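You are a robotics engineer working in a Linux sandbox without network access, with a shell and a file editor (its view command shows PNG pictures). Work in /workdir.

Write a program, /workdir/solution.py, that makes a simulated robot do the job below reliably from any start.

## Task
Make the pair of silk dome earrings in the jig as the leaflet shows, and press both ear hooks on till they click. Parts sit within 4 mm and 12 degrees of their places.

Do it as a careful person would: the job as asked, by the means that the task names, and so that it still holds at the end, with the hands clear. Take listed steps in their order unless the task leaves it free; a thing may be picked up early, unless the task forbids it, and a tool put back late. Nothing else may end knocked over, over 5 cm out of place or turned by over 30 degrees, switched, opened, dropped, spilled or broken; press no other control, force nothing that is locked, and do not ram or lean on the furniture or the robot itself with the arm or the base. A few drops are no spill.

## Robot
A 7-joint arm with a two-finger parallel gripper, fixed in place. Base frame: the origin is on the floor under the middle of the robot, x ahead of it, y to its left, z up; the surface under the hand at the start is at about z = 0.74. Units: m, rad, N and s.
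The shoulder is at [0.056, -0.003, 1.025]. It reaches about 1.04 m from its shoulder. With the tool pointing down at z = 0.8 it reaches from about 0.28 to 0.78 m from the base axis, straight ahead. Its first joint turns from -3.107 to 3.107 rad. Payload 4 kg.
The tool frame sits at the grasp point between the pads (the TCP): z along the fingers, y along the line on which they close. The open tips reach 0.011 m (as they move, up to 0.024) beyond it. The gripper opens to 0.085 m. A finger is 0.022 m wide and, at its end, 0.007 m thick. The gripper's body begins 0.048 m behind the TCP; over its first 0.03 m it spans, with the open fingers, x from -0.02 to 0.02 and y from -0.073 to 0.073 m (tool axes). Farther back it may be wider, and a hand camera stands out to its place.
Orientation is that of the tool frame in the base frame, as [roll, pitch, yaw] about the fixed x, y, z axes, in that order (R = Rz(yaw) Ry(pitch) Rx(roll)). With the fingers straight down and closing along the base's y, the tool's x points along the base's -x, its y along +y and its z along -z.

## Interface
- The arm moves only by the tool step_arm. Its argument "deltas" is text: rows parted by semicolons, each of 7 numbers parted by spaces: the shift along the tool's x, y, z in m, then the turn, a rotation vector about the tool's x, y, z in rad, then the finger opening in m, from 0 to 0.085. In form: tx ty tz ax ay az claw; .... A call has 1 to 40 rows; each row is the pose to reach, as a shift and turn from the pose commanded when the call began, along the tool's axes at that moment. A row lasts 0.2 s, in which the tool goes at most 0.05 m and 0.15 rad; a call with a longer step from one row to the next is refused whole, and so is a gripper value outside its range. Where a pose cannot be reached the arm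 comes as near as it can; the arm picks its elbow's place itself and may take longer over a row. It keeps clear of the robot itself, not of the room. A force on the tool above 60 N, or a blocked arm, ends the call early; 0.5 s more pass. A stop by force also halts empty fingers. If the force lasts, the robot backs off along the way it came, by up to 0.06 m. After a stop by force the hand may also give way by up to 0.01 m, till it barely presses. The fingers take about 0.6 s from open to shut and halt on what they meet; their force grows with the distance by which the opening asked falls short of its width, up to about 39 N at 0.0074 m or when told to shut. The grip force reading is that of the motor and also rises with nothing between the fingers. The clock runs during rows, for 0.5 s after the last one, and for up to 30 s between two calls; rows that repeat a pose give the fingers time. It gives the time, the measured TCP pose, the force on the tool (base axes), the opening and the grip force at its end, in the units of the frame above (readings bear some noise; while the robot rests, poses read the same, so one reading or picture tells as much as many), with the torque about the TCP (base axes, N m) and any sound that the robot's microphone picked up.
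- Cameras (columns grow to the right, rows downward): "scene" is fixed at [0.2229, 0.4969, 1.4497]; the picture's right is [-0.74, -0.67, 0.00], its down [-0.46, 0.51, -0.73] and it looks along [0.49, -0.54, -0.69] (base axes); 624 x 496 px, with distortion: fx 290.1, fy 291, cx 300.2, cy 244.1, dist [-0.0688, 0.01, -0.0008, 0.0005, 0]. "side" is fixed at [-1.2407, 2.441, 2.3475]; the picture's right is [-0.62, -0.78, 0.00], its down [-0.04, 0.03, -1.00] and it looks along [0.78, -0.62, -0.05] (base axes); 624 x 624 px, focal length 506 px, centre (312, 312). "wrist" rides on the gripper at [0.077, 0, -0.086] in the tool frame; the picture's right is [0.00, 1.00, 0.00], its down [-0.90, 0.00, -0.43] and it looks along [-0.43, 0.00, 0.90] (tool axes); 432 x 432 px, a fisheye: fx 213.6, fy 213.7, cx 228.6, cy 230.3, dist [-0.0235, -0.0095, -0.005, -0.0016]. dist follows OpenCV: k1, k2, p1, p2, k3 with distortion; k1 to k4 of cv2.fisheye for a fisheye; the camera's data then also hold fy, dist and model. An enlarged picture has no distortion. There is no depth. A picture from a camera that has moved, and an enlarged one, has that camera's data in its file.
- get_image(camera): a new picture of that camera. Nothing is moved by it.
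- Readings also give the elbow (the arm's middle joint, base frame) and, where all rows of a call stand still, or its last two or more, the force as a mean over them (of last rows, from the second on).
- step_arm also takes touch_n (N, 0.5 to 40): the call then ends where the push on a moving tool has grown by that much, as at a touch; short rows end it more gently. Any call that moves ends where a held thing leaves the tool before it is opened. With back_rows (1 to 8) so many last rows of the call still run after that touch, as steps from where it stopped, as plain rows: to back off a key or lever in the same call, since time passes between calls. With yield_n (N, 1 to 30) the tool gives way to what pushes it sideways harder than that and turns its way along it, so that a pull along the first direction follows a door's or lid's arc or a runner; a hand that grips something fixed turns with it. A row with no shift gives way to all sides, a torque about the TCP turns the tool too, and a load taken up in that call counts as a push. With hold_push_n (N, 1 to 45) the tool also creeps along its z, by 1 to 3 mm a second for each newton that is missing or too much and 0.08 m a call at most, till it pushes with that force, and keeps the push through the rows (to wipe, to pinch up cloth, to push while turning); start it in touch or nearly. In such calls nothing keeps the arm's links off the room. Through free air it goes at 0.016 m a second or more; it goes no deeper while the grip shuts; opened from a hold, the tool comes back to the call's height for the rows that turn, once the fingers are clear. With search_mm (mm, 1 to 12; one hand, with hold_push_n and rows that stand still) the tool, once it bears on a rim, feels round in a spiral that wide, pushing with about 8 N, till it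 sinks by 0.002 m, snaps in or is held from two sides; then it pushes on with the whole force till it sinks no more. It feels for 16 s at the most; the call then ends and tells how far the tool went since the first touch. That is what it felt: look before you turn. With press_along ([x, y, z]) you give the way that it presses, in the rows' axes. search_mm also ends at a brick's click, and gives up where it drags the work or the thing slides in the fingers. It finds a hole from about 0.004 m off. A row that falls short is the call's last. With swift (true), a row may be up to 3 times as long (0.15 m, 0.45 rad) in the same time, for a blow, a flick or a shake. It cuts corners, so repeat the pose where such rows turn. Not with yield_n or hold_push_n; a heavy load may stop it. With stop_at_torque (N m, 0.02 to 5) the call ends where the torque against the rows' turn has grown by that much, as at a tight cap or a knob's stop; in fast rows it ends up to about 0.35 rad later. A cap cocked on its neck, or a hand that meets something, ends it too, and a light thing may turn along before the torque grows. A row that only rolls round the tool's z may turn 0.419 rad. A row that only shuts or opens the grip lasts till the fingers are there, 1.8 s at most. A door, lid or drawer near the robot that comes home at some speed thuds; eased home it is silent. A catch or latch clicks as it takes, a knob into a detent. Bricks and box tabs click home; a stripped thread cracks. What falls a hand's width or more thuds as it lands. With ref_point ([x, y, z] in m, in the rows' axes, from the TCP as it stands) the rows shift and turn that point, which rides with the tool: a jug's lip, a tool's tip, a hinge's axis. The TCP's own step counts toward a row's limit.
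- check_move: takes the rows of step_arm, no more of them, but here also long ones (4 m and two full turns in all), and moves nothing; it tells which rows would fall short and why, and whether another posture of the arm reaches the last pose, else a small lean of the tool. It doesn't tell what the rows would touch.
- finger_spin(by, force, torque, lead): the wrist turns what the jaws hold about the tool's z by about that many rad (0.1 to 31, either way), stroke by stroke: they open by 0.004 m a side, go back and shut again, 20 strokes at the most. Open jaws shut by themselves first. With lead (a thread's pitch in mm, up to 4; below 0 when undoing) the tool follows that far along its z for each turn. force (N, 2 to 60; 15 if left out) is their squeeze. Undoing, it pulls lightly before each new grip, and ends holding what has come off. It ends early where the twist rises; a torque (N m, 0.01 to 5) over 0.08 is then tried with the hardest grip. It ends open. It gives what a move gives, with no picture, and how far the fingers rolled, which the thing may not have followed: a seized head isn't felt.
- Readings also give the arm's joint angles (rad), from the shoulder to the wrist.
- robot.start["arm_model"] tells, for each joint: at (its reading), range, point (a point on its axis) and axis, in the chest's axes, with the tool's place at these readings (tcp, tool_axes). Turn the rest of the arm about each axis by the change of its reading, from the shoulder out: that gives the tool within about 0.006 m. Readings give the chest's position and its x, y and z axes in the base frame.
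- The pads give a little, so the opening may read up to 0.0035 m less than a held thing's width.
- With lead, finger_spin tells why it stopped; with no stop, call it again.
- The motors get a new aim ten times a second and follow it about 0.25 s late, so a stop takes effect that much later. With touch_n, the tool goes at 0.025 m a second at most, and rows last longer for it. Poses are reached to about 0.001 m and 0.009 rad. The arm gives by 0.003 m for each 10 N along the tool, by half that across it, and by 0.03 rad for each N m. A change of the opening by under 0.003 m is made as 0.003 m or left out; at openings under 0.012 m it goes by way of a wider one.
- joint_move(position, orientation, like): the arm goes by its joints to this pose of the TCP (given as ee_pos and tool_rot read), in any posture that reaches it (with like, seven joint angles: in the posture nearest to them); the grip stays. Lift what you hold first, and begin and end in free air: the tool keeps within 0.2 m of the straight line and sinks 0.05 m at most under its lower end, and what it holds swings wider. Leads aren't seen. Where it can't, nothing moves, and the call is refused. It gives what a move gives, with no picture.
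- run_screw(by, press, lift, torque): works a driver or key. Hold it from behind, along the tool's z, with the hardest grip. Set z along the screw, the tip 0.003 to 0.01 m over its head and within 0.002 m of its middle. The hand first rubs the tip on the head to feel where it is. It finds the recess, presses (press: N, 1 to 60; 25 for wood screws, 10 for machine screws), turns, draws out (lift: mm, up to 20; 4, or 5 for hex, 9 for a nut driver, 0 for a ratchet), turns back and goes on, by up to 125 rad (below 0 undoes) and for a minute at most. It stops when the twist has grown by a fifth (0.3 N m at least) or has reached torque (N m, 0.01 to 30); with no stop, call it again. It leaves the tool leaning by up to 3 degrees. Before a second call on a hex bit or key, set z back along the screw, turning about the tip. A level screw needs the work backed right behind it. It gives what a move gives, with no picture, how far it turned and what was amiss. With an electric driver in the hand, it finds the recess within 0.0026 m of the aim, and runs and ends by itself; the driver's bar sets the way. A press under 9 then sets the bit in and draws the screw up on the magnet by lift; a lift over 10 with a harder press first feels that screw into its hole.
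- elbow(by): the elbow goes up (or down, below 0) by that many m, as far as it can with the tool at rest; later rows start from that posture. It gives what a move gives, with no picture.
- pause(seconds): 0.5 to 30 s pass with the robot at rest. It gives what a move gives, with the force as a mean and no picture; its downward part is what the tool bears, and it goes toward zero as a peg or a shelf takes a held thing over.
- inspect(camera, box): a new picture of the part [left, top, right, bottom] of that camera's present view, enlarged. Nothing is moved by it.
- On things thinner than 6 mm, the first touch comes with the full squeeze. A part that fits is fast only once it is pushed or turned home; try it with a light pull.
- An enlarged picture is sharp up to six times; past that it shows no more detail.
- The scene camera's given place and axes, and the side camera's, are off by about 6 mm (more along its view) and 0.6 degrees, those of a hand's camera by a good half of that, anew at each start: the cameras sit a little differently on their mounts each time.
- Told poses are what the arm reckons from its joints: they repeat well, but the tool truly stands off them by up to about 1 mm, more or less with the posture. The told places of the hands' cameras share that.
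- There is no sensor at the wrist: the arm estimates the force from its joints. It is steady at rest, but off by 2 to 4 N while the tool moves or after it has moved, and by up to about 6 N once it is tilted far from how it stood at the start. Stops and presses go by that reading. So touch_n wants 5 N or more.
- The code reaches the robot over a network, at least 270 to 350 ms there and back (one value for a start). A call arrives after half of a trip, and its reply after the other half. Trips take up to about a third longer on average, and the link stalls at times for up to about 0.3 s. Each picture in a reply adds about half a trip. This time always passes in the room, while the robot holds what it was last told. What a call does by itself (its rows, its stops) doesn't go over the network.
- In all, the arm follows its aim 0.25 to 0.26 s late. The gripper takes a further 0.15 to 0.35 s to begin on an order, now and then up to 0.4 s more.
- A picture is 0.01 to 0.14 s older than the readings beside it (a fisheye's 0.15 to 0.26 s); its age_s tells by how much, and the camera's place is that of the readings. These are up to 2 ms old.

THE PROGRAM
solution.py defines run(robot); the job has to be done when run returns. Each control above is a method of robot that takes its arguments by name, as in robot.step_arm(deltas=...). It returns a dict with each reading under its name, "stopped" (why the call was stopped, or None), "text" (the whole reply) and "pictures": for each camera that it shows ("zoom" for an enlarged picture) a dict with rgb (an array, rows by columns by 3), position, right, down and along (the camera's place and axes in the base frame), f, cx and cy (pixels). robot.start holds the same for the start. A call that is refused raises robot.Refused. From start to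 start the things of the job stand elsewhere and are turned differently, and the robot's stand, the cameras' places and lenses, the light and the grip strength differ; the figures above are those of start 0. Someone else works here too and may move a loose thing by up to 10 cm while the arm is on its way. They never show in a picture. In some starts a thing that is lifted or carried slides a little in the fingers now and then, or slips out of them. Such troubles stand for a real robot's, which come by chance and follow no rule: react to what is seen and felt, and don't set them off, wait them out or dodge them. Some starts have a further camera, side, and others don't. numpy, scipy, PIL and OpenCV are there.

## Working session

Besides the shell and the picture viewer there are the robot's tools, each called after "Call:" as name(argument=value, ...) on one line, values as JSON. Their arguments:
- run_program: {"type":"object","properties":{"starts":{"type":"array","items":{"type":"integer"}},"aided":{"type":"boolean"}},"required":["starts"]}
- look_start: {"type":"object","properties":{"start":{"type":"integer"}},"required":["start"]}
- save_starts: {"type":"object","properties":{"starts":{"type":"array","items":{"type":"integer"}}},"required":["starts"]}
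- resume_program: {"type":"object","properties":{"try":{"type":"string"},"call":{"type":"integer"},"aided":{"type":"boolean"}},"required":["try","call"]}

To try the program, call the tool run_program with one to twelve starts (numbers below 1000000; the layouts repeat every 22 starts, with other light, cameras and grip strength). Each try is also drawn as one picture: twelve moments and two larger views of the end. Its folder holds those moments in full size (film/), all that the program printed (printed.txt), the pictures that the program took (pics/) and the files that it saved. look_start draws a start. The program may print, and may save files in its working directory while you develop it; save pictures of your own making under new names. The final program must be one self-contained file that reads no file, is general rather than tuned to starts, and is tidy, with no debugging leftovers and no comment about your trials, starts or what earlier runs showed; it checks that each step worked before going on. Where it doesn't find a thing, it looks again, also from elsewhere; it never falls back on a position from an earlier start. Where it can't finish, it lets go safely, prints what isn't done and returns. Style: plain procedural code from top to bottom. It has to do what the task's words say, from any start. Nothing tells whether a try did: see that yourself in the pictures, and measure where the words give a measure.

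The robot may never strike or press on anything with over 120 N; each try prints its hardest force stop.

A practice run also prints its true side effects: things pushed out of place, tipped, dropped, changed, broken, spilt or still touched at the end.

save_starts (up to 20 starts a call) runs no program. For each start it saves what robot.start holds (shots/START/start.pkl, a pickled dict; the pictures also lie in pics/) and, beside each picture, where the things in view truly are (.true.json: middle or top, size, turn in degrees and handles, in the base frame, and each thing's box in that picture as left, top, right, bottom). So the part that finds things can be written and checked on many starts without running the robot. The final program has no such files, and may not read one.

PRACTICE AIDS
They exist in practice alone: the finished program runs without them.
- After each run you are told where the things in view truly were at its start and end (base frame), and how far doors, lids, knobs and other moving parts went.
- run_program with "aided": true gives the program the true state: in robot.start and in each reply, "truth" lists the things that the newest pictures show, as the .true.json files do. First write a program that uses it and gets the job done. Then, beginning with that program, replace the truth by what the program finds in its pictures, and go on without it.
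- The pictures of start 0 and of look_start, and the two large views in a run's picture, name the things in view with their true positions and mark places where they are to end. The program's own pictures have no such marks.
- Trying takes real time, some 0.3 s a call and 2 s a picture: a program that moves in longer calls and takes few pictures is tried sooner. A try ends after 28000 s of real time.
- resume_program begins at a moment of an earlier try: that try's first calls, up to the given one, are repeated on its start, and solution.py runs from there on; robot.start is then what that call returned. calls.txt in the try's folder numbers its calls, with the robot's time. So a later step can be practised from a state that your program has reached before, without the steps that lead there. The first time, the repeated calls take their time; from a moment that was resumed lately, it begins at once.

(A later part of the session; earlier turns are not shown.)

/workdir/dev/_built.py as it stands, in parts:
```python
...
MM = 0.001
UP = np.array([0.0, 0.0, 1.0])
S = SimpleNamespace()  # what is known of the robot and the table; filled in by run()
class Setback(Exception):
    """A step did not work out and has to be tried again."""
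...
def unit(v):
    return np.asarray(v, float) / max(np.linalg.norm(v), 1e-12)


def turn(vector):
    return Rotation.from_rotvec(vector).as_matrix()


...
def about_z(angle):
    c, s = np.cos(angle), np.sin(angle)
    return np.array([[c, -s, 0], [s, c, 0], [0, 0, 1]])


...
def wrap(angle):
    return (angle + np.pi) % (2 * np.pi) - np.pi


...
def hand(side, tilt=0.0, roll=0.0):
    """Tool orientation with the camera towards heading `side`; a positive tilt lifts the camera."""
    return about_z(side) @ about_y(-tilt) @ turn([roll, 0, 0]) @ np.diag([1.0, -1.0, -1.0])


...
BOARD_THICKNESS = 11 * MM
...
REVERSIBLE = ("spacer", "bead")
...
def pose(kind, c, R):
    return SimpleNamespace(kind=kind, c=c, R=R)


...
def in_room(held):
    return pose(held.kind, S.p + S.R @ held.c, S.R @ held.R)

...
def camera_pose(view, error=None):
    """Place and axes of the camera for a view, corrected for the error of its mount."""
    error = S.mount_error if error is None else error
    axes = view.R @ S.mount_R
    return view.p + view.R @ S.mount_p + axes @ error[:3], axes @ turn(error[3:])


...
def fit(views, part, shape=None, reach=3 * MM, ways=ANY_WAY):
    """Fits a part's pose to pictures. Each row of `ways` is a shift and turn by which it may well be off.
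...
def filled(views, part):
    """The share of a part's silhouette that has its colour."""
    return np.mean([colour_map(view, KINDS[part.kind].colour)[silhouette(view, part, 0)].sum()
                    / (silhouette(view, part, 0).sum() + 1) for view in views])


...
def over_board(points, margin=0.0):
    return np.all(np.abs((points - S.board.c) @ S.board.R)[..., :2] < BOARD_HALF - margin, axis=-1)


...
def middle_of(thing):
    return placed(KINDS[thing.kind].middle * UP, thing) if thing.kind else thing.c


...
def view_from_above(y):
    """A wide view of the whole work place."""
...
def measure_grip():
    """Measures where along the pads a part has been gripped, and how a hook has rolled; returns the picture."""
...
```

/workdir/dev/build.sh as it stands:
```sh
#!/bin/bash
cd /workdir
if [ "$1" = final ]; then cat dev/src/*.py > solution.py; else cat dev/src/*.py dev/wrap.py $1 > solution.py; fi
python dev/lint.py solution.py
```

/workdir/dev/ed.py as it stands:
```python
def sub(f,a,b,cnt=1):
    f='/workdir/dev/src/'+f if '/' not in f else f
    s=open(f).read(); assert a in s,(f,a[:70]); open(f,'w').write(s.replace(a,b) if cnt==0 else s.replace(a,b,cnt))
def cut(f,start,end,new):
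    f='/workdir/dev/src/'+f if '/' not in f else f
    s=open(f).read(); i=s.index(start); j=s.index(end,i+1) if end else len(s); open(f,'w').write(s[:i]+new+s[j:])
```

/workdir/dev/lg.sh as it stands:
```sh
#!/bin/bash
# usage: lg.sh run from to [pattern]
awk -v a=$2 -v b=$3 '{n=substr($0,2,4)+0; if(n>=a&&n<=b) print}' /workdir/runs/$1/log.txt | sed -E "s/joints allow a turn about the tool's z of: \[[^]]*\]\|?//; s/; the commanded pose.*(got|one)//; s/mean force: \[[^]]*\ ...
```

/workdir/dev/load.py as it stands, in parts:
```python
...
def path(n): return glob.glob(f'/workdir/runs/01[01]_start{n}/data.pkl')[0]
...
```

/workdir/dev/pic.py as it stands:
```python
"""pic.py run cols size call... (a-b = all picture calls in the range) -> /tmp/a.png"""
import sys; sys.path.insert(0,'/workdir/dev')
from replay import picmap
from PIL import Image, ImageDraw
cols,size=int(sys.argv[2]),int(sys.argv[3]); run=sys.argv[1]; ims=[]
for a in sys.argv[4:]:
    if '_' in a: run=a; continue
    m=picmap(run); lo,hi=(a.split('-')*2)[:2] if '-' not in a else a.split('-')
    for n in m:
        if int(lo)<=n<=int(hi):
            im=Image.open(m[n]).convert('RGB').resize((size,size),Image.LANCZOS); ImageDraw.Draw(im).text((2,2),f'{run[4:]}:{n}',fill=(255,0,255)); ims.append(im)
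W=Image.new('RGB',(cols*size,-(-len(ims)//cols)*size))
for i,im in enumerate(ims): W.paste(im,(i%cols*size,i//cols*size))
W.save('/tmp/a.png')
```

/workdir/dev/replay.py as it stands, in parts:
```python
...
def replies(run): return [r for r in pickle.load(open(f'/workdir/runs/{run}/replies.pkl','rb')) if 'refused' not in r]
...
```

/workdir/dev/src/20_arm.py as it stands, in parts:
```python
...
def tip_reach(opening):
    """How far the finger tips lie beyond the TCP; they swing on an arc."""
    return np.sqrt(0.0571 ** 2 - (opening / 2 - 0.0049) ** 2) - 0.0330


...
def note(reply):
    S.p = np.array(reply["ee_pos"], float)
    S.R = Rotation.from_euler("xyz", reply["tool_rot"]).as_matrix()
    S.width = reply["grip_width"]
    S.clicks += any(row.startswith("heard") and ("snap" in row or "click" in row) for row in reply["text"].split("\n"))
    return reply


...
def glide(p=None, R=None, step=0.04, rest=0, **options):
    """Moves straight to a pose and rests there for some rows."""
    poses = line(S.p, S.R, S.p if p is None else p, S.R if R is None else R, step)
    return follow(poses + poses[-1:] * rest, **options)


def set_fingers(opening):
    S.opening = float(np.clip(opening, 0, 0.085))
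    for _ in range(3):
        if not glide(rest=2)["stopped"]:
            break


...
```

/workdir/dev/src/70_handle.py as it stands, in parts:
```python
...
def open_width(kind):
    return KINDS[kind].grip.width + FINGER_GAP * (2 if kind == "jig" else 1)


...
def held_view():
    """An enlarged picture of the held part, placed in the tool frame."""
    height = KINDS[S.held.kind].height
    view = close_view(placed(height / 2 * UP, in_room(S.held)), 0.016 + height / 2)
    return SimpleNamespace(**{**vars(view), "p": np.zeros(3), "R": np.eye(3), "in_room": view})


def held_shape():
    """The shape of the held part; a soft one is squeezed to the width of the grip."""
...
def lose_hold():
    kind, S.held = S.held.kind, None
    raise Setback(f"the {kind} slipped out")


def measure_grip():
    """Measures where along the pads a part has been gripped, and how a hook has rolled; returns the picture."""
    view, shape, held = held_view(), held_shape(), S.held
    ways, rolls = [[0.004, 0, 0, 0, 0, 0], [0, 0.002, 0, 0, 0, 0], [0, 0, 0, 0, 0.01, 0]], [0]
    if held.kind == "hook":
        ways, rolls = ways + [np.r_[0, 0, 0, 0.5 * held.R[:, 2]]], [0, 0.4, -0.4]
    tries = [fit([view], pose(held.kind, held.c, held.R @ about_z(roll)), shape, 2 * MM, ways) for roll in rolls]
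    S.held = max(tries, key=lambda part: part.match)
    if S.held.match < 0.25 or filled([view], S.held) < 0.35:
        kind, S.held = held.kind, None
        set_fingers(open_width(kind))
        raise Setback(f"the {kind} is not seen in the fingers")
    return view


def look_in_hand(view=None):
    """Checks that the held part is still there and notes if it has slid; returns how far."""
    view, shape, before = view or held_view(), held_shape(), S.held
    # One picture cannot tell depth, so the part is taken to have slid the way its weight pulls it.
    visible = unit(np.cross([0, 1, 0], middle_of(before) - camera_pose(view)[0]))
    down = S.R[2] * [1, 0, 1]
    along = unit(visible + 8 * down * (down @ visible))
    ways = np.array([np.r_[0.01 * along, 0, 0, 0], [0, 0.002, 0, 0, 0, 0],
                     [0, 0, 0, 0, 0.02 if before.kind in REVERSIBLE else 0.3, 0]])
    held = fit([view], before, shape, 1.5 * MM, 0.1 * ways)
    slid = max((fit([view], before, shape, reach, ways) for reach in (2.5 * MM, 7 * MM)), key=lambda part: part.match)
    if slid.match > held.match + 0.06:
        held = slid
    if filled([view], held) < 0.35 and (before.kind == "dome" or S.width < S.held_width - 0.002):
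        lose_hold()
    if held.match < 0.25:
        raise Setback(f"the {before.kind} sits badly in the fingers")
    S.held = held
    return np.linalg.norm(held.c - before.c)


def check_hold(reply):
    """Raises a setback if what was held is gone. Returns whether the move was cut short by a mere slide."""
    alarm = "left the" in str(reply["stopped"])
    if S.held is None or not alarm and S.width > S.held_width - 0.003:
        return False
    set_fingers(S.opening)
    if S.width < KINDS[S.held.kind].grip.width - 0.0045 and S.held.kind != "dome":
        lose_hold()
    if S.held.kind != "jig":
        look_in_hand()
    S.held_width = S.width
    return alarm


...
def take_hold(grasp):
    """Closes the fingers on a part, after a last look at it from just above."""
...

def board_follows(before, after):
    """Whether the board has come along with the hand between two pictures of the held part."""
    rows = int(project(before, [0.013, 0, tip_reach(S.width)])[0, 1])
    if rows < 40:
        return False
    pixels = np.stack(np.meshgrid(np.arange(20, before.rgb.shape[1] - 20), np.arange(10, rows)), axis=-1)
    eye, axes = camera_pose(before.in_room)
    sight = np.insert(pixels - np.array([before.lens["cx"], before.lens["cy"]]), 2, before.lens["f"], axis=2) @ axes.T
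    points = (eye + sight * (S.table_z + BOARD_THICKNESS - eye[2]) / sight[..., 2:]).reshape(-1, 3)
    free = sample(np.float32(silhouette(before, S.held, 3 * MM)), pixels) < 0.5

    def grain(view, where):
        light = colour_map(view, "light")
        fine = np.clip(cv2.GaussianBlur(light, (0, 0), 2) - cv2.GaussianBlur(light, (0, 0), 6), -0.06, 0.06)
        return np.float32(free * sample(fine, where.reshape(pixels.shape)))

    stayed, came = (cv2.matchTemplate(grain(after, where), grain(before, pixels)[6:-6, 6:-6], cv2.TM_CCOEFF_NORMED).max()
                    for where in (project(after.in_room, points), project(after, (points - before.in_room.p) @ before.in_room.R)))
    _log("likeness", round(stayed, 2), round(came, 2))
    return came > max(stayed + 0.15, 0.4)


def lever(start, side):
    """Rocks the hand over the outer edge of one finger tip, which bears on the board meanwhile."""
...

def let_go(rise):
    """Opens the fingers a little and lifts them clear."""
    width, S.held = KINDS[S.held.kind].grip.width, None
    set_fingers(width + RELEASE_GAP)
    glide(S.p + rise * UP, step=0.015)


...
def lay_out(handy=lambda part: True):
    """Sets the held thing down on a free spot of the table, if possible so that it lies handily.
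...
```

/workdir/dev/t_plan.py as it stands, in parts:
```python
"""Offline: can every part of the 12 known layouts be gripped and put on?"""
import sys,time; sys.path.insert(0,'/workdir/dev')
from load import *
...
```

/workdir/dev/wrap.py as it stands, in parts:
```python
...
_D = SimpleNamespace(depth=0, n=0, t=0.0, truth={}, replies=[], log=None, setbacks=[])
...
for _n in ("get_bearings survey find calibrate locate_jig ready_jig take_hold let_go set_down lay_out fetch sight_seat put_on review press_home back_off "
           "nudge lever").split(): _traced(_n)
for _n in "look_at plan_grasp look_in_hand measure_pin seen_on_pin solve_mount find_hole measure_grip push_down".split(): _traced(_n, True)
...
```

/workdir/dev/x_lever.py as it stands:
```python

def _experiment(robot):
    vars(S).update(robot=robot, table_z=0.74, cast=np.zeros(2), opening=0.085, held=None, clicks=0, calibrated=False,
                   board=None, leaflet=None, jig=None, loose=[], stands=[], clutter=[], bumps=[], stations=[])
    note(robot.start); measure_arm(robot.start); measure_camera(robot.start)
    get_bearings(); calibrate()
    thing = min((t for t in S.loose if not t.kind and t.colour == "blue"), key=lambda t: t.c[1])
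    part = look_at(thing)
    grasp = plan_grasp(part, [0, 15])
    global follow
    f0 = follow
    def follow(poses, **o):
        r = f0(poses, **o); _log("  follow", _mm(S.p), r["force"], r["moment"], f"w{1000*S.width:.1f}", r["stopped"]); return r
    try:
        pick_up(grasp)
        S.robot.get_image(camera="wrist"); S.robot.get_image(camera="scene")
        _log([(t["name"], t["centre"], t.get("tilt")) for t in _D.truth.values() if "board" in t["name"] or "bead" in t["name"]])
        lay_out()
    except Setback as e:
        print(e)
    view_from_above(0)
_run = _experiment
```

```bash
cd /workdir; for s in 4 26 48; do echo == $s; W=230 dev/lg.sh 014_start$s 40 70; done; python dev/pic.py 014_start4 5 300 42-61 014_start26 42-54 014_start48 42-58
```

```text
== 4
43 look_at -> bead(614.4,-125.0,750.8) tilt0.0 ax0 x0 m0.93 err(0.4,-0.0,-0.2) Ttilt5 Tyaw114.0 table 0.7398 clutter 0 
43 plan_grasp -> grasp p(614.4,-125.0,776.3) lean0 side-105 held(0.0,0.0,25.5) slant0 cost0.02  
44 follow (675.7,-112.5,822.6) [-2.1, 1.3, -0.2] [-0.2, -0.34, 0.08] w25.1 None
45 follow (614.4,-125.0,799.0) [0.1, 0.0, 1.0] [0.07, -0.08, 0.02] w25.1 None
47 follow (614.4,-123.9,794.7) [-2.1, -0.2, 2.0] [0.06, -0.45, 0.12] w25.1 None
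48 * step_arm {'touch_n': 7} (613.8,-124.7,783.5) F [-2.3, 0.8, 3.3] w25.1 
48 follow (613.8,-124.7,783.5) [-2.3, 0.8, 3.3] [-0.16, -0.4, 0.11] w25.1 None
49 * step_arm {'touch_n': 7} (614.6,-124.6,776.1) F [-2.6, 1.4, 0.4] w25.1 
49 follow (614.6,-124.6,776.1) [-2.6, 1.4, 0.4] [-0.26, -0.43, 0.13] w25.1 None
50 follow (614.2,-124.6,776.6) [-3.3, 3.6, 0.2] [-0.14, -0.21, 0.05] w17.1 None
50 => take_hold -> None (0.3,-0.0,25.8) slant-0.4 m0.00 w17.1 room bead(614.0,-124.7,750.8) tilt0.3 ax-15 x0 err(0.1,0.3,-0.2) Ttilt5 Tyaw114.0 
51 measure_grip() -> view (-0.6,-0.1,25.8) slant-0.5 m0.71 w17.1 room bead(614.5,-124.9,750.8) tilt0.3 ax2 x0 err(0.5,0.1,-0.2) Ttilt5 Tyaw114.0 
52 follow (613.1,-124.7,779.3) [-3.8, 1.5, -10.5] [0.15, -0.15, 0.02] w17.1 None
53 look_in_hand(view) -> 0.0000 (-0.5,-0.1,25.8) slant-0.5 m0.72 w17.1 room bead(613.6,-125.3,753.2) tilt0.5 ax3 x-0 err(0.7,-0.3,-0.8) Ttilt4 Tyaw113.0 
53 likeness 0.91 0.95
54 follow (613.5,-123.6,804.2) [-1.7, 4.1, -12.9] [-0.15, -0.43, -0.13] w17.1 None
56 [('silk bead', [0.614, -0.124, 0.784], 4), ('earring board', [0.585, 0.075, 0.77], 10)]
56 lay_out()
56 set_down((396.6,97.3,739.8), M)
57 * step_arm {} (614.9,-124.7,887.6) F [-1.5, 0.2, -0.4] w10.3 heard: thud|stopped in row 4: the held thing left the tool
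57 follow (614.9,-124.7,887.6) [-1.5, 0.2, -0.4] [-0.05, -0.31, 0.03] w10.3 stopped in row 4: the held thing left the tool
58 follow (614.9,-124.4,887.6) [-1.8, 1.9, -0.8] [-0.26, -0.32, 0.03] w11.0 None
58 !! set_down: Setback the bead slipped out
59 follow (470.0,0.1,1030.2) [-2.1, 1.0, -0.4] [-0.21, -0.34, 0.05] w11.0 None
60 follow (470.1,-0.1,1030.1) [-2.0, 1.0, -0.4] [-0.2, -0.32, 0.04] w85.1 None
== 26
43 look_at -> bead(614.4,-124.3,750.5) tilt0.0 ax0 x0 m0.90 err(0.4,0.7,-0.5) Ttilt5 Tyaw114.0 table 0.7395 clutter 0 
43 plan_grasp -> grasp p(614.4,-124.3,776.0) lean0 side-105 held(0.0,0.0,25.5) slant0 cost0.05  
44 follow (673.5,-139.2,823.1) [-0.7, 0.5, -0.1] [-0.07, -0.19, 0.08] w25.5 None
45 follow (614.2,-124.7,798.9) [-0.2, 1.3, 0.0] [-0.13, -0.19, 0.05] w25.5 None
47 follow (614.7,-123.5,794.4) [1.1, 0.3, 0.9] [-0.11, 0.07, 0.14] w25.5 None
48 * step_arm {'touch_n': 7} (614.6,-124.2,782.9) F [-1.0, 0.7, 1.1] w25.5 
48 follow (614.6,-124.2,782.9) [-1.0, 0.7, 1.1] [-0.18, -0.17, 0.09] w25.5 None
49 * step_arm {'touch_n': 7} (615.0,-124.1,776.1) F [-0.4, 0.1, 0.0] w25.5 
49 follow (615.0,-124.1,776.1) [-0.4, 0.1, 0.0] [-0.04, -0.1, 0.0] w25.5 None
50 follow (615.0,-124.0,776.5) [-0.4, 0.7, 0.3] [-0.15, -0.08, -0.04] w10.4 None
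51 follow (615.0,-124.1,776.4) [-0.2, 0.8, -0.4] [-0.17, -0.01, -0.03] w25.5 None
51 !! take_hold: Setback the fingers did not close on the bead
52 follow (469.6,-1.1,1029.6) [-0.8, 1.5, 0.1] [-0.23, -0.27, -0.01] w25.5 None
53 follow (469.7,-1.2,1029.4) [-0.9, 1.4, 0.2] [-0.21, -0.29, 0.0] w85.3 None
== 48
43 look_at -> bead(613.4,-124.2,751.2) tilt0.0 ax0 x0 m0.92 err(-0.6,0.8,0.2) Ttilt5 Tyaw114.0 table 0.7402 clutter 0 
43 plan_grasp -> grasp p(613.4,-124.2,776.7) lean0 side-120 held(0.0,0.0,25.5) slant0 cost0.02  
44 follow (673.2,-139.6,823.5) [-1.0, -0.9, -0.1] [0.21, -0.3, -0.05] w25.5 None
45 follow (614.2,-123.9,798.2) [-0.6, -0.2, -1.6] [0.06, -0.01, 0.1] w25.5 None
47 follow (613.3,-124.8,795.9) [0.4, -1.1, 0.2] [0.26, 0.16, 0.02] w25.5 None
48 * step_arm {'touch_n': 7} (613.0,-124.0,783.5) F [-1.4, -2.5, -0.2] w25.5 
48 follow (613.0,-124.0,783.5) [-1.4, -2.5, -0.2] [0.51, -0.25, 0.2] w25.5 None
49 * step_arm {'touch_n': 7} (613.3,-124.2,776.5) F [2.6, -2.2, -1.0] w25.5 
49 follow (613.3,-124.2,776.5) [2.6, -2.2, -1.0] [0.33, 0.25, -0.01] w25.5 None
50 follow (613.6,-124.3,776.9) [0.3, -2.3, -0.1] [0.35, 0.14, 0.05] w16.8 None
50 => take_hold -> None (0.1,-0.0,25.7) slant-0.3 m0.00 w16.8 room bead(613.4,-124.2,751.2) tilt0.5 ax-30 x0 err(-0.5,0.8,0.2) Ttilt5 Tyaw114.0 
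51 measure_grip() -> view (0.1,0.1,25.7) slant-0.3 m0.73 w16.8 room bead(613.4,-124.1,751.3) tilt0.6 ax-25 x0 err(-0.6,0.9,0.3) Ttilt5 Tyaw114.0 
52 follow (613.6,-124.6,780.8) [0.8, -2.8, -8.7] [0.36, 0.19, -0.11] w17.3 None
53 look_in_hand(view) -> 0.0016 (0.4,0.2,27.3) slant-0.3 m0.77 w17.3 room bead(612.9,-124.2,753.1) tilt0.4 ax4 x-0 err(-0.1,0.8,0.1) Ttilt5 Tyaw115.0 
53 likeness 0.9 0.53
54 * step_arm {} (614.1,-124.9,802.9) F [1.6, -1.3, -0.2] w10.0 stopped in row 3: the held thing left the tool
54 follow (614.1,-124.9,802.9) [1.6, -1.3, -0.2] [0.34, 0.2, -0.1] w10.0 stopped in row 3: the held thing left the tool
55 follow (614.1,-124.8,802.5) [2.0, -1.2, 0.0] [0.39, 0.28, 0.03] w10.0 None
56 follow (469.8,0.1,1030.8) [-0.9, -0.1, 0.1] [0.18, -0.15, 0.0] w10.0 None
57 follow (469.9,0.1,1030.7) [-1.0, -0.1, 0.0] [0.18, -0.16, 0.0] w85.3 None
```

View /tmp/a.png

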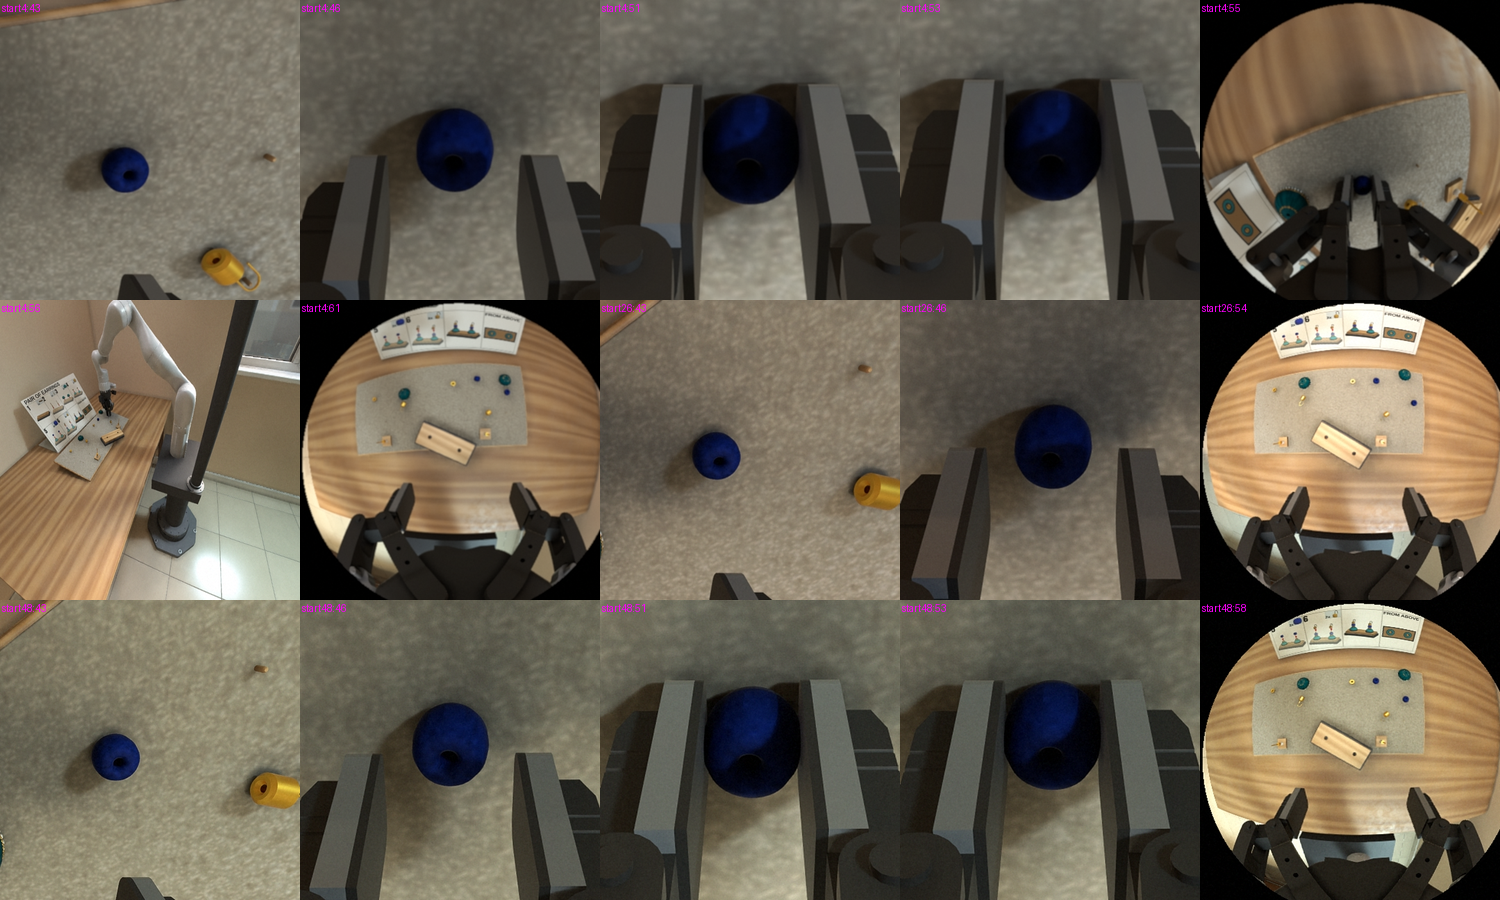

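```bash
cd /workdir; cat > /tmp/t4.py <<'E'
import sys,re; sys.path.insert(0,'/workdir/dev')
from replay import *
D=[]
for s in range(12):
    run=f'013_start{s}'; R=replies(run)
    for l in open(f'/workdir/runs/{run}/log.txt'):
        if 'measure_grip()' in l:
            n=int(l[1:5]); a,b=R[n-1],R[n+1]
            D.append((a['force'][2],b['force'][2],b['force'][2]-a['force'][2],1000*(b['ee_pos'][2]-R[n]['ee_pos'][2])))
D=np.array(D); print(len(D)); print(np.percentile(D,[0,2,10,50,90,98,100],axis=0))
print([l for l in R[n+1]['text'].splitlines() if 'force' in l], R[n+1].keys())
E
python /tmp/t4.py
```

```text
Traceback (most recent call last):
  File "/tmp/t4.py", line 9, in <module>
    D.append((a['force'][2],b['force'][2],b['force'][2]-a['force'][2],1000*(b['ee_pos'][2]-R[n]['ee_pos'][2])))
                                                                                           ~~~~^^^^^^^^^^
KeyError: 'ee_pos'
```

```bash
cd /workdir; sed -i "s/R\[n\]\['ee_pos'\]/a['ee_pos']/" /tmp/t4.py; python /tmp/t4.py
```

```text
150
[[-3.4   -5.1   -4.3    1.1  ]
 [-2.502 -4.304 -3.6    5.   ]
 [-1.    -2.51  -2.9    5.5  ]
 [ 0.2   -1.    -1.3    5.9  ]
 [ 1.9    0.51   0.11   6.21 ]
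 [ 2.41   1.3    0.81   6.502]
 [ 3.3    3.6    2.4    6.7  ]]
['force: [-1.2, -0.9, -1.5]', 'mean force: [-1.3, -0.94, -1.36]', 'grip_force: 3.6'] dict_keys(['stopped', 'text', 'time', 'ee_pos', 'tool_rot', 'force', 'mean force', 'moment', 'grip_width', 'grip_force', 'joint angles', 'elbow', "joints allow a turn about the tool's z of", 'chest position', 'chest axes', 'truth', 'pictures'])
```

```bash
cd /workdir; python - <<'E'
import sys; sys.path.insert(0,'dev')
from ed import *
sub('70_handle.py','''    return SimpleNamespace(**{**vars(view), "p": np.zeros(3), "R": np.eye(3), "in_room": view})
''','''    view.p, view.R = np.zeros(3), np.eye(3)
    return view
''')
sub('20_arm.py','''    S.width = reply["grip_width"]
''','''    S.width, S.force = reply["grip_width"], np.array(reply["force"], float)
''')
cut('70_handle.py','def board_follows','def let_go','''def lever(p, R, side):
    """Rocks the hand from a pose over the outer edge of one finger tip, which bears on the board meanwhile."""
    edge = p + R @ [0, side * (S.width / 2 + 0.007), tip_reach(S.width)]
    drop = (edge[2] - S.table_z - BOARD_THICKNESS + MM) * UP
    rolls = [turn(-side * angle * unit(np.cross(R[:, 1], UP))) for angle in np.arange(0, 0.42, 0.03)]
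    poses = [(edge - drop * min(k / 4, 1) + roll @ (p - edge), roll @ R) for k, roll in enumerate(rolls)]
    glide(p, R, step=3 * MM)
    set_fingers(0)
    check_hold(follow(poses + poses[-1:] * 2))
    check_hold(glide(S.p + 0.004 * UP, step=2 * MM))


def pick_up(grasp):
    """Grips a thing and lifts it; a part that is jammed on one of the board's pegs is levered off."""
    take_hold(grasp)
    if grasp.part.kind == "jig":
        S.jig = None
    else:
        measure_grip()
        p, R, resting = S.p, S.R, S.force[2]
        for side in (1, -1, 1, -1, None):
            check_hold(glide(p + 0.006 * UP, R, step=3 * MM, rest=3))
            if S.force[2] > resting - 6:
                break
            if side is None:
                glide(p, R, step=3 * MM)
                let_go(0.04)
                raise Setback(f"the {grasp.part.kind} is jammed on the board")
            lever(p, R, side)
    check_hold(glide(S.p + 0.025 * UP, step=0.01))


''')
cut('70_handle.py','def measure_grip','def check_hold','''def measure_grip():
    """Measures where along the pads a part has been gripped, and how a hook has rolled."""
    view, shape, held = held_view(), held_shape(), S.held
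    ways, rolls = [[0.004, 0, 0, 0, 0, 0], [0, 0.002, 0, 0, 0, 0], [0, 0, 0, 0, 0.01, 0]], [0]
    if held.kind == "hook":
        ways, rolls = ways + [np.r_[0, 0, 0, 0.5 * held.R[:, 2]]], [0, 0.4, -0.4]
    tries = [fit([view], pose(held.kind, held.c, held.R @ about_z(roll)), shape, 2 * MM, ways) for roll in rolls]
    S.held = max(tries, key=lambda part: part.match)
    if S.held.match < 0.25 or filled([view], S.held) < 0.35:
        kind, S.held = held.kind, None
        set_fingers(open_width(kind))
        raise Setback(f"the {kind} is not seen in the fingers")


def look_in_hand():
    """Checks that the held part is still there and notes if it has slid; returns how far."""
    view, shape, before = held_view(), held_shape(), S.held
    # One picture cannot tell depth, so the part is taken to have slid the way its weight pulls it.
    visible = unit(np.cross([0, 1, 0], middle_of(before) - camera_pose(view)[0]))
    down = S.R[2] * [1, 0, 1]
    along = unit(visible + 8 * down * (down @ visible))
    ways = np.array([np.r_[0.01 * along, 0, 0, 0], [0, 0.002, 0, 0, 0, 0],
                     [0, 0, 0, 0, 0.02 if before.kind in REVERSIBLE else 0.3, 0]])
    held = fit([view], before, shape, 1.5 * MM, 0.1 * ways)
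    slid = max((fit([view], before, shape, reach, ways) for reach in (2.5 * MM, 7 * MM)), key=lambda part: part.match)
    if slid.match > held.match + 0.06:
        held = slid
    if filled([view], held) < 0.35 and (before.kind == "dome" or S.width < S.held_width - 0.002):
        lose_hold()
    if held.match < 0.25:
        raise Setback(f"the {before.kind} sits badly in the fingers")
    S.held = held
    return np.linalg.norm(held.c - before.c)


''')
E
python - <<'E'
# sign check for the roll: the finger on `side` must stay down, the TCP must rise
import sys; sys.path.insert(0,'/workdir/dev')
from load import *
R=hand(0.7); p=np.zeros(3)
for side in (1,-1):
    edge=p+R@[0,side*0.0155,0.024]; roll=turn(-side*0.3*unit(np.cross(R[:,1],UP))); mid=p+R@[0,0,0.024]
    print(side,1000*(edge+roll@(mid-edge)-mid))
E
dev/build.sh dev/x_lever.py
```

```text
1 [ 0.45 -0.53  4.58]
-1 [-0.45  0.53  4.58]
unused globals: []
dups set() lines 1937
```

Call:
run_program(starts=[4,26,48,70], aided=true)

```text
start 4: the program ran to its end; ended at 128 s after 67 calls; force stops 0; side effects: none; picture: runs/015_start4/film.png
truly, at the start (base frame, m): earring jig middle [0.49, 0.043, 0.762], turned -121.0 degrees; pearl drop pin middle [0.5, 0.21, 0.783], turned -90.0 degrees; silk dome middle [0.664, 0.147, 0.761], turned -26.0 degrees; silk bead middle [0.66, -0.047, 0.758], turned 103.0 degrees; pearl drop pin middle [0.5, -0.06, 0.783], turned -90.0 degrees; silk dome middle [0.687, -0.126, 0.761], turned -43.0 degrees; silk bead middle [0.614, -0.125, 0.758], turned 114.0 degrees; ear hook middle [0.564, -0.067, 0.757], turned -140.0 degrees; earring board middle [0.585, 0.075, 0.749], turned -90.0 degrees; earring leaflet middle [0.87, 0.039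, 0.873], turned -91.0 degrees
truly, at the end (base frame, m): earring jig middle [0.49, 0.043, 0.762], turned -121.0 degrees; pearl drop pin middle [0.5, 0.21, 0.783], turned -90.0 degrees; silk dome middle [0.664, 0.146, 0.761], turned -26.0 degrees; stone spacer middle [0.659, 0.246, 0.755], turned 176.0 degrees; silk bead middle [0.659, -0.048, 0.758], turned 103.0 degrees; silk dome middle [0.686, -0.127, 0.761], turned -43.0 degrees; stone spacer middle [0.656, 0.013, 0.755], turned -150.0 degrees; silk bead middle [0.394, 0.098, 0.747], turned 106.0 degrees; ear hook middle [0.563, -0.068, 0.757], turned -140.0 degrees; ear hook middle [0.611, 0.151, 0.757], turned -125.0 degrees; earring board middle [0.585, 0.075, 0.749], turned -90.0 degrees; earring leaflet middle [0.87, 0.039, 0.873], turned -91.0 degrees
t=127 calls=67 cpu=7 []

start 26: the program ran to its end; ended at 149 s after 78 calls; force stops 0; side effects: none; picture: runs/015_start26/film.png
truly, at the start (base frame, m): earring jig middle [0.49, 0.043, 0.762], turned -121.0 degrees; pearl drop pin middle [0.5, 0.21, 0.783], turned -90.0 degrees; silk dome middle [0.664, 0.147, 0.761], turned -26.0 degrees; pearl drop pin middle [0.5, -0.06, 0.783], turned -90.0 degrees; silk dome middle [0.687, -0.126, 0.761], turned -43.0 degrees; silk bead middle [0.614, -0.125, 0.758], turned 114.0 degrees; ear hook middle [0.564, -0.067, 0.757], turned -140.0 degrees; earring board middle [0.585, 0.075, 0.749], turned -90.0 degrees
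truly, at the end (base frame, m): earring jig middle [0.49, 0.044, 0.762], turned -120.0 degrees; pearl drop pin middle [0.5, 0.212, 0.783], turned -90.0 degrees; silk dome middle [0.663, 0.149, 0.761], turned -26.0 degrees; stone spacer middle [0.658, 0.249, 0.755], turned 176.0 degrees; silk bead middle [0.659, -0.045, 0.758], turned 103.0 degrees; pearl drop pin middle [0.499, -0.058, 0.783], turned -89.0 degrees; silk dome middle [0.686, -0.124, 0.761], turned -43.0 degrees; stone spacer middle [0.656, 0.016, 0.755], turned -150.0 degrees; silk bead middle [0.611, -0.124, 0.759], turned 110.0 degrees; ear hook middle [0.563, -0.066, 0.757], turned -139.0 degrees; ear hook middle [0.611, 0.153, 0.757], turned -125.0 degrees; earring board middle [0.584, 0.077, 0.749], turned -90.0 degrees; earring leaflet middle [0.87, 0.039, 0.873], turned -91.0 degrees
the bead is jammed on the board
t=149 calls=78 cpu=7 []

start 48: the program ran to its end; ended at 144 s after 77 calls; force stops 0; side effects: none; picture: runs/015_start48/film.png
truly, at the start (base frame, m): earring jig middle [0.49, 0.043, 0.762], turned -121.0 degrees; pearl drop pin middle [0.5, 0.21, 0.783], turned -90.0 degrees; silk dome middle [0.664, 0.147, 0.761], turned -26.0 degrees; silk bead middle [0.66, -0.047, 0.758], turned 103.0 degrees; pearl drop pin middle [0.5, -0.06, 0.783], turned -90.0 degrees; silk dome middle [0.687, -0.126, 0.761], turned -43.0 degrees; silk bead middle [0.614, -0.125, 0.758], turned 114.0 degrees; ear hook middle [0.564, -0.067, 0.757], turned -140.0 degrees; earring board middle [0.585, 0.075, 0.749], turned -90.0 degrees
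truly, at the end (base frame, m): earring jig middle [0.488, 0.044, 0.762], turned -120.0 degrees; pearl drop pin middle [0.498, 0.212, 0.783], turned -90.0 degrees; silk dome middle [0.662, 0.149, 0.761], turned -26.0 degrees; stone spacer middle [0.657, 0.249, 0.755], turned 177.0 degrees; silk bead middle [0.658, -0.045, 0.758], turned 103.0 degrees; pearl drop pin middle [0.499, -0.059, 0.783], turned -90.0 degrees; silk dome middle [0.685, -0.124, 0.761], turned -43.0 degrees; stone spacer middle [0.655, 0.016, 0.755], turned -150.0 degrees; silk bead middle [0.394, -0.123, 0.747], turned 123.0 degrees; ear hook middle [0.562, -0.066, 0.757], turned -139.0 degrees; ear hook middle [0.61, 0.153, 0.757], turned -125.0 degrees; earring board middle [0.583, 0.077, 0.749], turned -90.0 degrees; earring leaflet middle [0.87, 0.039, 0.873], turned -91.0 degrees
t=143 calls=77 cpu=7 []

start 70: the program ran to its end; ended at 129 s after 71 calls; force stops 0; side effects: none; picture: runs/015_start70/film.png
truly, at the start (base frame, m): earring jig middle [0.49, 0.043, 0.762], turned -121.0 degrees; pearl drop pin middle [0.5, 0.21, 0.783], turned -90.0 degrees; silk dome middle [0.664, 0.147, 0.761], turned -26.0 degrees; stone spacer middle [0.659, 0.247, 0.755], turned 177.0 degrees; silk bead middle [0.66, -0.047, 0.758], turned 103.0 degrees; pearl drop pin middle [0.5, -0.06, 0.783], turned -90.0 degrees; silk dome middle [0.687, -0.126, 0.761], turned -43.0 degrees; silk bead middle [0.614, -0.125, 0.758], turned 114.0 degrees; ear hook middle [0.612, 0.152, 0.757], turned -125.0 degrees; earring board middle [0.585, 0.075, 0.749], turned -90.0 degrees
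truly, at the end (base frame, m): earring jig middle [0.356, 0.079, 0.762], turned -146.0 degrees; pearl drop pin middle [0.437, 0.226, 0.783], turned -116.0 degrees; silk dome middle [0.557, 0.098, 0.761], turned -52.0 degrees; stone spacer middle [0.595, 0.19, 0.755], turned 151.0 degrees; silk bead middle [0.469, -0.075, 0.758], turned 77.0 degrees; pearl drop pin middle [0.32, -0.018, 0.783], turned -115.0 degrees; silk dome middle [0.459, -0.158, 0.761], turned -69.0 degrees; silk bead middle [0.451, -0.257, 0.747], turned -95.0 degrees; ear hook middle [0.374, -0.052, 0.757], turned -165.0 degrees; ear hook middle [0.512, 0.124, 0.757], turned -151.0 degrees; earring board middle [0.455, 0.067, 0.749], turned -116.0 degrees; earring leaflet middle [0.87, 0.039, 0.873], turned -91.0 degrees
t=128 calls=71 cpu=7 []
```

```bash
cd /workdir; for s in 4 26 48 70; do echo == $s; W=130 dev/lg.sh 015_start$s 50 76 | grep -v "step_arm\|take_hold"; done
```

```text
== 4
50 follow (613.3,-125.6,776.6) [-1.4, 0.8, 1.3] [-0.04, -0.31, 0.03] w17.1 None
51 measure_grip() -> None (-1.7,-0.0,25.3) slant0.5 m0.72 w17.1 room bead(613.9,-125.0,751.1) tilt0.3 ax6 x-0 err(0.9,0.1,0.1) Tti
52 follow (613.4,-125.3,779.9) [-3.9, -0.6, -8.9] [0.02, -0.33, -0.06] w17.1 None
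52 lever((613.6,-126.4,776.5), M, 1)
53 follow (613.8,-125.2,777.0) [-3.1, 2.6, -6.5] [0.01, -0.24, -0.05] w17.1 None
54 follow (613.9,-125.2,777.1) [-3.3, 3.2, -4.0] [-0.03, -0.22, -0.04] w17.1 None
55 follow (603.4,-124.6,778.5) [-1.7, 2.6, -7.4] [-0.02, 0.09, 0.1] w17.5 None
56 follow (603.1,-124.8,781.2) [-3.6, 1.1, -8.2] [-0.07, -0.19, 0.08] w17.5 None
57 follow (614.0,-127.0,785.8) [-2.8, 2.4, 0.1] [-0.33, -0.45, 0.01] w16.3 None
58 follow (614.0,-126.7,810.3) [-2.2, 1.6, -0.7] [-0.25, -0.31, -0.06] w16.3 None
60 [('silk bead', [0.614, -0.126, 0.791], 17), ('earring board', [0.585, 0.075, 0.749], 0)]
60 lay_out()
60 set_down((396.1,97.8,740.3), M)
61 follow (395.8,97.0,781.5) [-1.0, 0.9, 0.0] [-0.22, -0.17, 0.09] w16.3 None
62 follow (395.4,97.2,767.2) [-2.4, -0.4, 1.1] [-0.02, -0.45, -0.01] w16.3 stopped in row 9: TOUCH
63 follow (395.5,97.2,767.2) [-2.3, -0.5, 0.9] [-0.01, -0.44, 0.0] w31.5 None
64 follow (396.2,97.0,807.5) [-1.2, 2.4, -1.4] [-0.34, -0.28, -0.03] w31.5 None
64 => set_down -> bead(396.0,98.6,741.9) tilt0.4 ax149 x-0 err(1.9,0.6,1.9) Ttilt0 Tyaw106.0  
65 follow (469.8,0.2,1029.7) [-2.3, 1.5, -1.2] [-0.36, -0.3, -0.13] w31.5 None
66 follow (469.9,0.2,1029.8) [-2.3, 1.6, -1.3] [-0.36, -0.31, -0.13] w85.1 None
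== 26
50 follow (614.6,-124.0,778.2) [0.0, 0.1, 1.4] [-0.02, 0.05, -0.07] w17.2 None
51 measure_grip() -> None (-0.5,0.2,26.2) slant-0.0 m0.69 w17.2 room bead(614.7,-124.0,752.2) tilt0.5 ax28 x-0 err(0.7,1.0,1.2) Tt
52 follow (613.9,-124.0,781.6) [-1.1, -1.3, -7.3] [-0.19, 0.19, -0.18] w16.9 None
52 lever((614.5,-123.6,778.4), M, 1)
53 follow (614.9,-123.7,778.5) [0.2, -2.1, -6.7] [-0.09, 0.22, -0.06] w16.9 None
54 follow (614.9,-123.7,778.4) [0.6, -2.3, -6.6] [-0.07, 0.25, -0.07] w16.9 None
55 follow (623.3,-117.1,780.4) [-1.3, 1.9, -5.7] [0.06, -0.57, 0.04] w17.2 None
56 follow (622.4,-117.2,780.9) [-1.8, 2.1, -9.0] [0.14, -0.51, -0.03] w17.2 None
57 follow (614.2,-123.8,786.4) [-2.5, 3.0, -7.8] [-0.03, 0.12, -0.13] w17.2 None
57 lever((614.5,-123.6,778.4), M, -1)
58 follow (615.7,-123.7,781.8) [-3.2, 2.5, -1.6] [-0.17, 0.17, 0.27] w17.2 None
59 follow (615.7,-123.8,781.9) [-3.3, 2.2, -1.0] [-0.12, 0.16, 0.27] w17.2 None
60 follow (607.3,-129.3,779.4) [3.1, 3.3, -0.4] [-0.34, 0.04, 0.26] w17.7 None
61 follow (605.6,-129.6,780.0) [2.3, 0.4, -6.8] [-0.28, 0.22, 0.12] w17.7 None
62 follow (614.7,-122.0,783.9) [-1.5, 2.2, -9.5] [-0.15, -0.09, 0.13] w17.2 None
62 lever((614.5,-123.6,778.4), M, 1)
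63 follow (614.9,-122.0,783.0) [-4.3, 5.2, -1.2] [-0.08, -0.05, 0.0] w17.2 None
64 follow (615.0,-122.0,783.1) [-4.5, 5.2, -0.9] [-0.1, -0.1, 0.25] w17.2 None
65 follow (624.1,-118.6,781.2) [-3.5, 1.8, 2.3] [0.03, -0.1, -0.07] w17.7 None
66 follow (624.0,-118.7,781.2) [-1.1, 2.1, -4.0] [0.03, -0.18, -0.08] w17.7 None
67 follow (613.6,-124.8,782.9) [0.6, 3.7, -6.9] [0.01, -0.02, -0.1] w17.2 None
67 lever((614.5,-123.6,778.4), M, -1)
68 follow (613.3,-125.1,782.9) [-4.6, 3.1, 1.9] [-0.08, 0.02, -0.08] w17.2 None
69 follow (613.3,-125.1,782.8) [-4.7, 3.0, 1.9] [-0.07, 0.0, -0.08] w17.2 None
70 follow (606.9,-130.3,779.8) [-1.2, 1.4, 1.4] [-0.2, 0.05, 0.0] w17.7 None
71 follow (607.0,-130.2,779.9) [-0.1, -1.0, -3.1] [-0.27, 0.05, -0.03] w17.7 None
72 follow (613.2,-122.8,781.7) [-1.9, -2.2, -6.8] [-0.37, -0.32, -0.07] w17.2 None
73 follow (613.8,-122.8,781.7) [-5.1, -0.9, -1.6] [-0.23, -0.26, -0.2] w17.2 None
74 follow (613.8,-122.7,781.7) [-0.8, 0.5, -0.2] [-0.16, -0.25, -0.26] w31.2 None
75 follow (614.9,-122.8,821.9) [-0.6, 0.5, -0.4] [-0.09, -0.04, -0.06] w31.2 None
76 follow (469.8,0.2,1030.6) [-0.4, 0.8, -1.0] [0.0, -0.2, -0.07] w31.2 None
== 48
50 follow (613.2,-124.2,777.4) [4.4, -3.7, -1.2] [0.42, 0.3, -0.14] w17.3 None
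51 measure_grip() -> None (-0.2,0.1,26.5) slant0.0 m0.76 w17.3 room bead(613.6,-124.1,750.8) tilt0.4 ax148 x0 err(-0.4,0.9,-0.2) T
52 follow (612.5,-124.3,780.3) [0.4, -3.1, -7.6] [0.02, 0.09, -0.09] w16.8 None
52 lever((613.5,-124.2,777.2), M, 1)
53 follow (613.7,-123.9,778.2) [-1.1, -1.8, -4.9] [0.02, 0.03, 0.04] w17.3 None
54 follow (613.7,-123.8,778.3) [-0.5, -1.8, -2.3] [0.33, 0.04, 0.0] w17.3 None
55 follow (604.2,-120.9,778.1) [0.5, -3.4, -3.7] [0.22, 0.08, -0.18] w17.5 None
56 follow (604.3,-120.2,779.2) [0.5, -3.3, -8.3] [0.18, 0.17, -0.2] w17.5 None
57 follow (614.4,-121.9,784.0) [0.5, 2.5, -8.1] [-0.03, 0.03, -0.04] w17.3 None
57 lever((613.5,-124.2,777.2), M, -1)
58 follow (613.8,-122.6,781.0) [-0.9, 3.4, -3.5] [0.38, -0.18, -0.13] w17.3 None
59 follow (613.8,-122.8,781.1) [-1.1, 3.4, -3.4] [0.36, -0.18, -0.13] w17.3 None
60 follow (621.7,-130.5,778.6) [-0.9, 4.2, 1.3] [0.01, -0.05, 0.14] w18.0 None
61 follow (621.7,-130.5,778.6) [0.0, 3.6, -5.2] [-0.06, -0.1, 0.14] w18.0 None
62 follow (613.3,-127.1,783.5) [2.5, -1.5, -8.2] [-0.04, 0.16, -0.22] w17.3 None
62 lever((613.5,-124.2,777.2), M, 1)
63 follow (613.7,-125.8,780.6) [-0.2, -4.4, -1.6] [0.12, -0.03, -0.23] w17.3 None
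64 follow (613.8,-125.7,780.7) [-0.1, -4.5, -1.6] [0.14, -0.02, -0.23] w17.3 None
65 follow (606.1,-119.1,779.2) [2.0, -4.3, -3.4] [0.06, 0.18, -0.09] w17.3 None
66 follow (605.3,-118.7,780.1) [1.1, -3.6, -6.5] [0.0, 0.06, -0.15] w17.3 None
67 follow (612.3,-121.3,784.5) [0.9, -3.4, 0.1] [0.63, 0.11, -0.02] w16.0 None
68 follow (612.1,-121.3,810.0) [0.1, -1.9, 0.3] [0.3, -0.09, -0.24] w16.0 None
70 [('silk bead', [0.658, -0.045, 0.758], 0), ('silk bead', [0.613, -0.121, 0.791], 18), ('earring board', [0.583, 0.077, 0.749], 
70 lay_out()
70 set_down((395.4,-123.4,739.9), M)
71 follow (395.0,-123.5,781.6) [-0.1, -0.9, 0.3] [0.23, 0.13, -0.2] w16.0 None
72 follow (395.3,-123.3,767.0) [1.0, -1.1, 0.3] [0.18, 0.17, 0.02] w16.0 stopped in row 10: TOUCH
73 follow (395.3,-123.3,767.0) [1.2, -1.1, -0.5] [0.22, 0.16, 0.02] w31.5 None
74 follow (395.9,-123.0,807.2) [-0.7, -0.5, -1.2] [0.1, -0.09, -0.13] w31.5 None
74 => set_down -> bead(395.5,-123.1,740.5) tilt0.5 ax-168 x1 err(1.5,-0.1,0.5) Ttilt0 Tyaw123.0  
75 follow (470.1,-0.0,1029.3) [1.0, -0.9, -1.0] [0.15, -0.08, -0.08] w31.5 None
76 follow (470.1,-0.0,1029.4) [0.2, -0.3, 0.3] [0.11, -0.1, -0.13] w85.3 None
== 70
51 follow (613.4,-123.5,794.7) [0.1, 0.5, -1.7] [0.13, -0.08, 0.06] w25.2 None
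52 follow (612.9,-124.1,782.8) [-1.3, -0.2, -1.4] [0.15, -0.28, -0.04] w25.2 None
53 follow (612.7,-123.7,775.6) [-0.8, -1.2, -1.3] [0.25, -0.1, -0.19] w25.2 None
54 follow (612.9,-123.7,776.0) [-0.6, -0.6, -1.7] [0.18, 0.04, -0.22] w17.2 None
55 measure_grip() -> None (-0.5,0.5,25.7) slant0.4 m0.75 w17.2 room bead(613.2,-123.6,750.6) tilt0.1 ax163 x-0 err(-0.8,1.4,-0.4) 
56 follow (612.6,-123.6,779.4) [-1.3, 1.1, -7.9] [0.07, 0.14, -0.26] w17.2 None
56 lever((612.6,-123.5,776.3), M, 1)
57 follow (612.9,-123.3,776.7) [-0.6, 3.2, -8.2] [-0.2, 0.0, -0.26] w17.2 None
58 follow (613.0,-123.3,776.8) [0.6, 1.4, -7.4] [-0.05, 0.08, -0.23] w17.2 None
59 follow (621.7,-117.9,776.8) [0.9, 0.9, -8.8] [0.07, -0.12, -0.27] w17.2 None
60 follow (621.0,-118.0,780.3) [-0.1, 4.8, -10.4] [-0.17, -0.07, -0.03] w17.2 None
61 follow (613.3,-124.6,783.1) [-1.1, -1.9, -6.9] [0.09, -0.11, -0.13] w17.2 None
62 follow (612.7,-122.5,811.2) [-1.9, 2.5, -9.8] [-0.06, -0.17, 0.2] w17.2 None
64 [('silk bead', [0.658, -0.046, 0.801], 13), ('silk bead', [0.613, -0.123, 0.793], 11), ('earring board', [0.584, 0.075, 0.776],
64 lay_out()
64 set_down((394.7,-123.5,739.3), M)
65 follow (393.4,-124.1,780.1) [-0.3, -2.2, -7.5] [0.11, 0.12, -0.12] w16.4 None
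66 follow (394.2,-124.0,779.3) [0.1, -0.6, -6.1] [0.01, 0.06, -0.08] w16.4 stopped in row 3: TOUCH
67 follow (395.0,-123.6,779.4) [0.1, -1.5, -0.4] [0.26, -0.04, 0.04] w31.2 None
68 follow (395.1,-122.9,819.2) [-1.1, 0.4, -1.2] [0.08, -0.25, -0.02] w31.2 None
68 => set_down -> bead(394.5,-124.1,753.6) tilt0.7 ax9 x-0 err(-74.4,-49.1,2.6) Ttilt0 Tyaw77.0  
69 follow (470.6,-0.3,1029.4) [-1.0, -1.4, -0.1] [0.3, -0.09, -0.04] w31.2 None
70 follow (470.5,-0.4,1029.1) [-0.9, -1.3, -0.1] [0.3, -0.08, -0.05] w85.2 None
```

```bash
cd /workdir; cat > /tmp/t4.py <<'E'
import sys,re; sys.path.insert(0,'/workdir/dev')
from replay import *
D=[]
for s in range(12):
    run=f'013_start{s}'; R=replies(run)
    for l in open(f'/workdir/runs/{run}/log.txt'):
        if 'measure_grip()' in l:
            n=int(l[1:5]); a,b,c=R[n-1],R[n+1],R[n+3]
            if 'force' in c and 'mean force' in b: D.append((b['mean force'][2],c['force'][2],b['mean force'][2]-c['force'][2],b['force'][2]-b['mean force'][2],b['mean force'][2]-a['mean force'][2]))
D=np.array(D); print(len(D)); print(np.percentile(D,[0,2,10,50,90,98,100],axis=0))
E
python /tmp/t4.py
```

```text
149
[[-5.05  -4.5   -2.69  -0.44  -3.64 ]
 [-4.322 -4.104 -2.245 -0.251 -3.301]
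 [-2.372 -2.54  -1.304 -0.132 -2.602]
 [-0.94  -1.    -0.04  -0.03  -1.19 ]
 [ 0.406  0.7    1.16   0.12   0.15 ]
 [ 1.274  1.404  2.053  0.202  0.65 ]
 [ 3.43   1.7    2.96   0.5    2.53 ]]
```

```bash
cd /workdir; python - <<'E'
import sys; sys.path.insert(0,'dev')
from ed import *
sub('20_arm.py','''np.array(reply["force"], float)''','''np.array(reply.get("mean force", reply["force"]), float)''')
cut('70_handle.py','def lever','def let_go','''def comes_away(p, R, resting):
    """Lifts a gripped part from a pose and tells by the load whether it leaves the board behind."""
    for height in (0.006, 0.014):
        check_hold(glide(p + height * UP, R, step=3 * MM, rest=3))
        if S.force[2] < resting - 4.5:
            return False
    return True


def work_loose(p, R, side):
    """Twists a jammed part to and fro under a light pull."""
    set_fingers(0)
    centre = middle_of(in_room(S.held))
    lifted = p + 0.007 * UP
    twists = [about_z(0.45 * np.sin(phase)) for phase in np.linspace(0, 8 * np.pi, 81)]
    check_hold(follow([(centre + twist @ (lifted - centre), twist @ R) for twist in twists]))


def pick_up(grasp):
    """Grips a thing and lifts it; a part that is jammed on one of the board's pegs is worked loose."""
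    take_hold(grasp)
    if grasp.part.kind == "jig":
        S.jig = None
    else:
        measure_grip()
        p, R, resting = S.p, S.R, S.force[2]
        for side in (1, -1, 1, -1, None):
            if comes_away(p, R, resting) or not over_board(p):
                break
            if side is None:
                glide(p, R, step=3 * MM)
                let_go(0.04)
                raise Setback(f"the {grasp.part.kind} is jammed on the board")
            work_loose(p, R, side)
    check_hold(glide(S.p + 0.018 * UP, step=0.01))


''')
sub('/workdir/dev/wrap.py','"nudge lever"','"nudge work_loose"')
sub('/workdir/dev/x_lever.py','''        lay_out()
''','''        print("FREE?", [(t["centre"], t.get("tilt")) for t in _D.truth.values() if "board" in t["name"]])
''')
sub('/workdir/dev/x_lever.py','''    view_from_above(0)
''','')
E
dev/build.sh dev/x_lever.py
```

```text
unused globals: []
dups set() lines 1941
```

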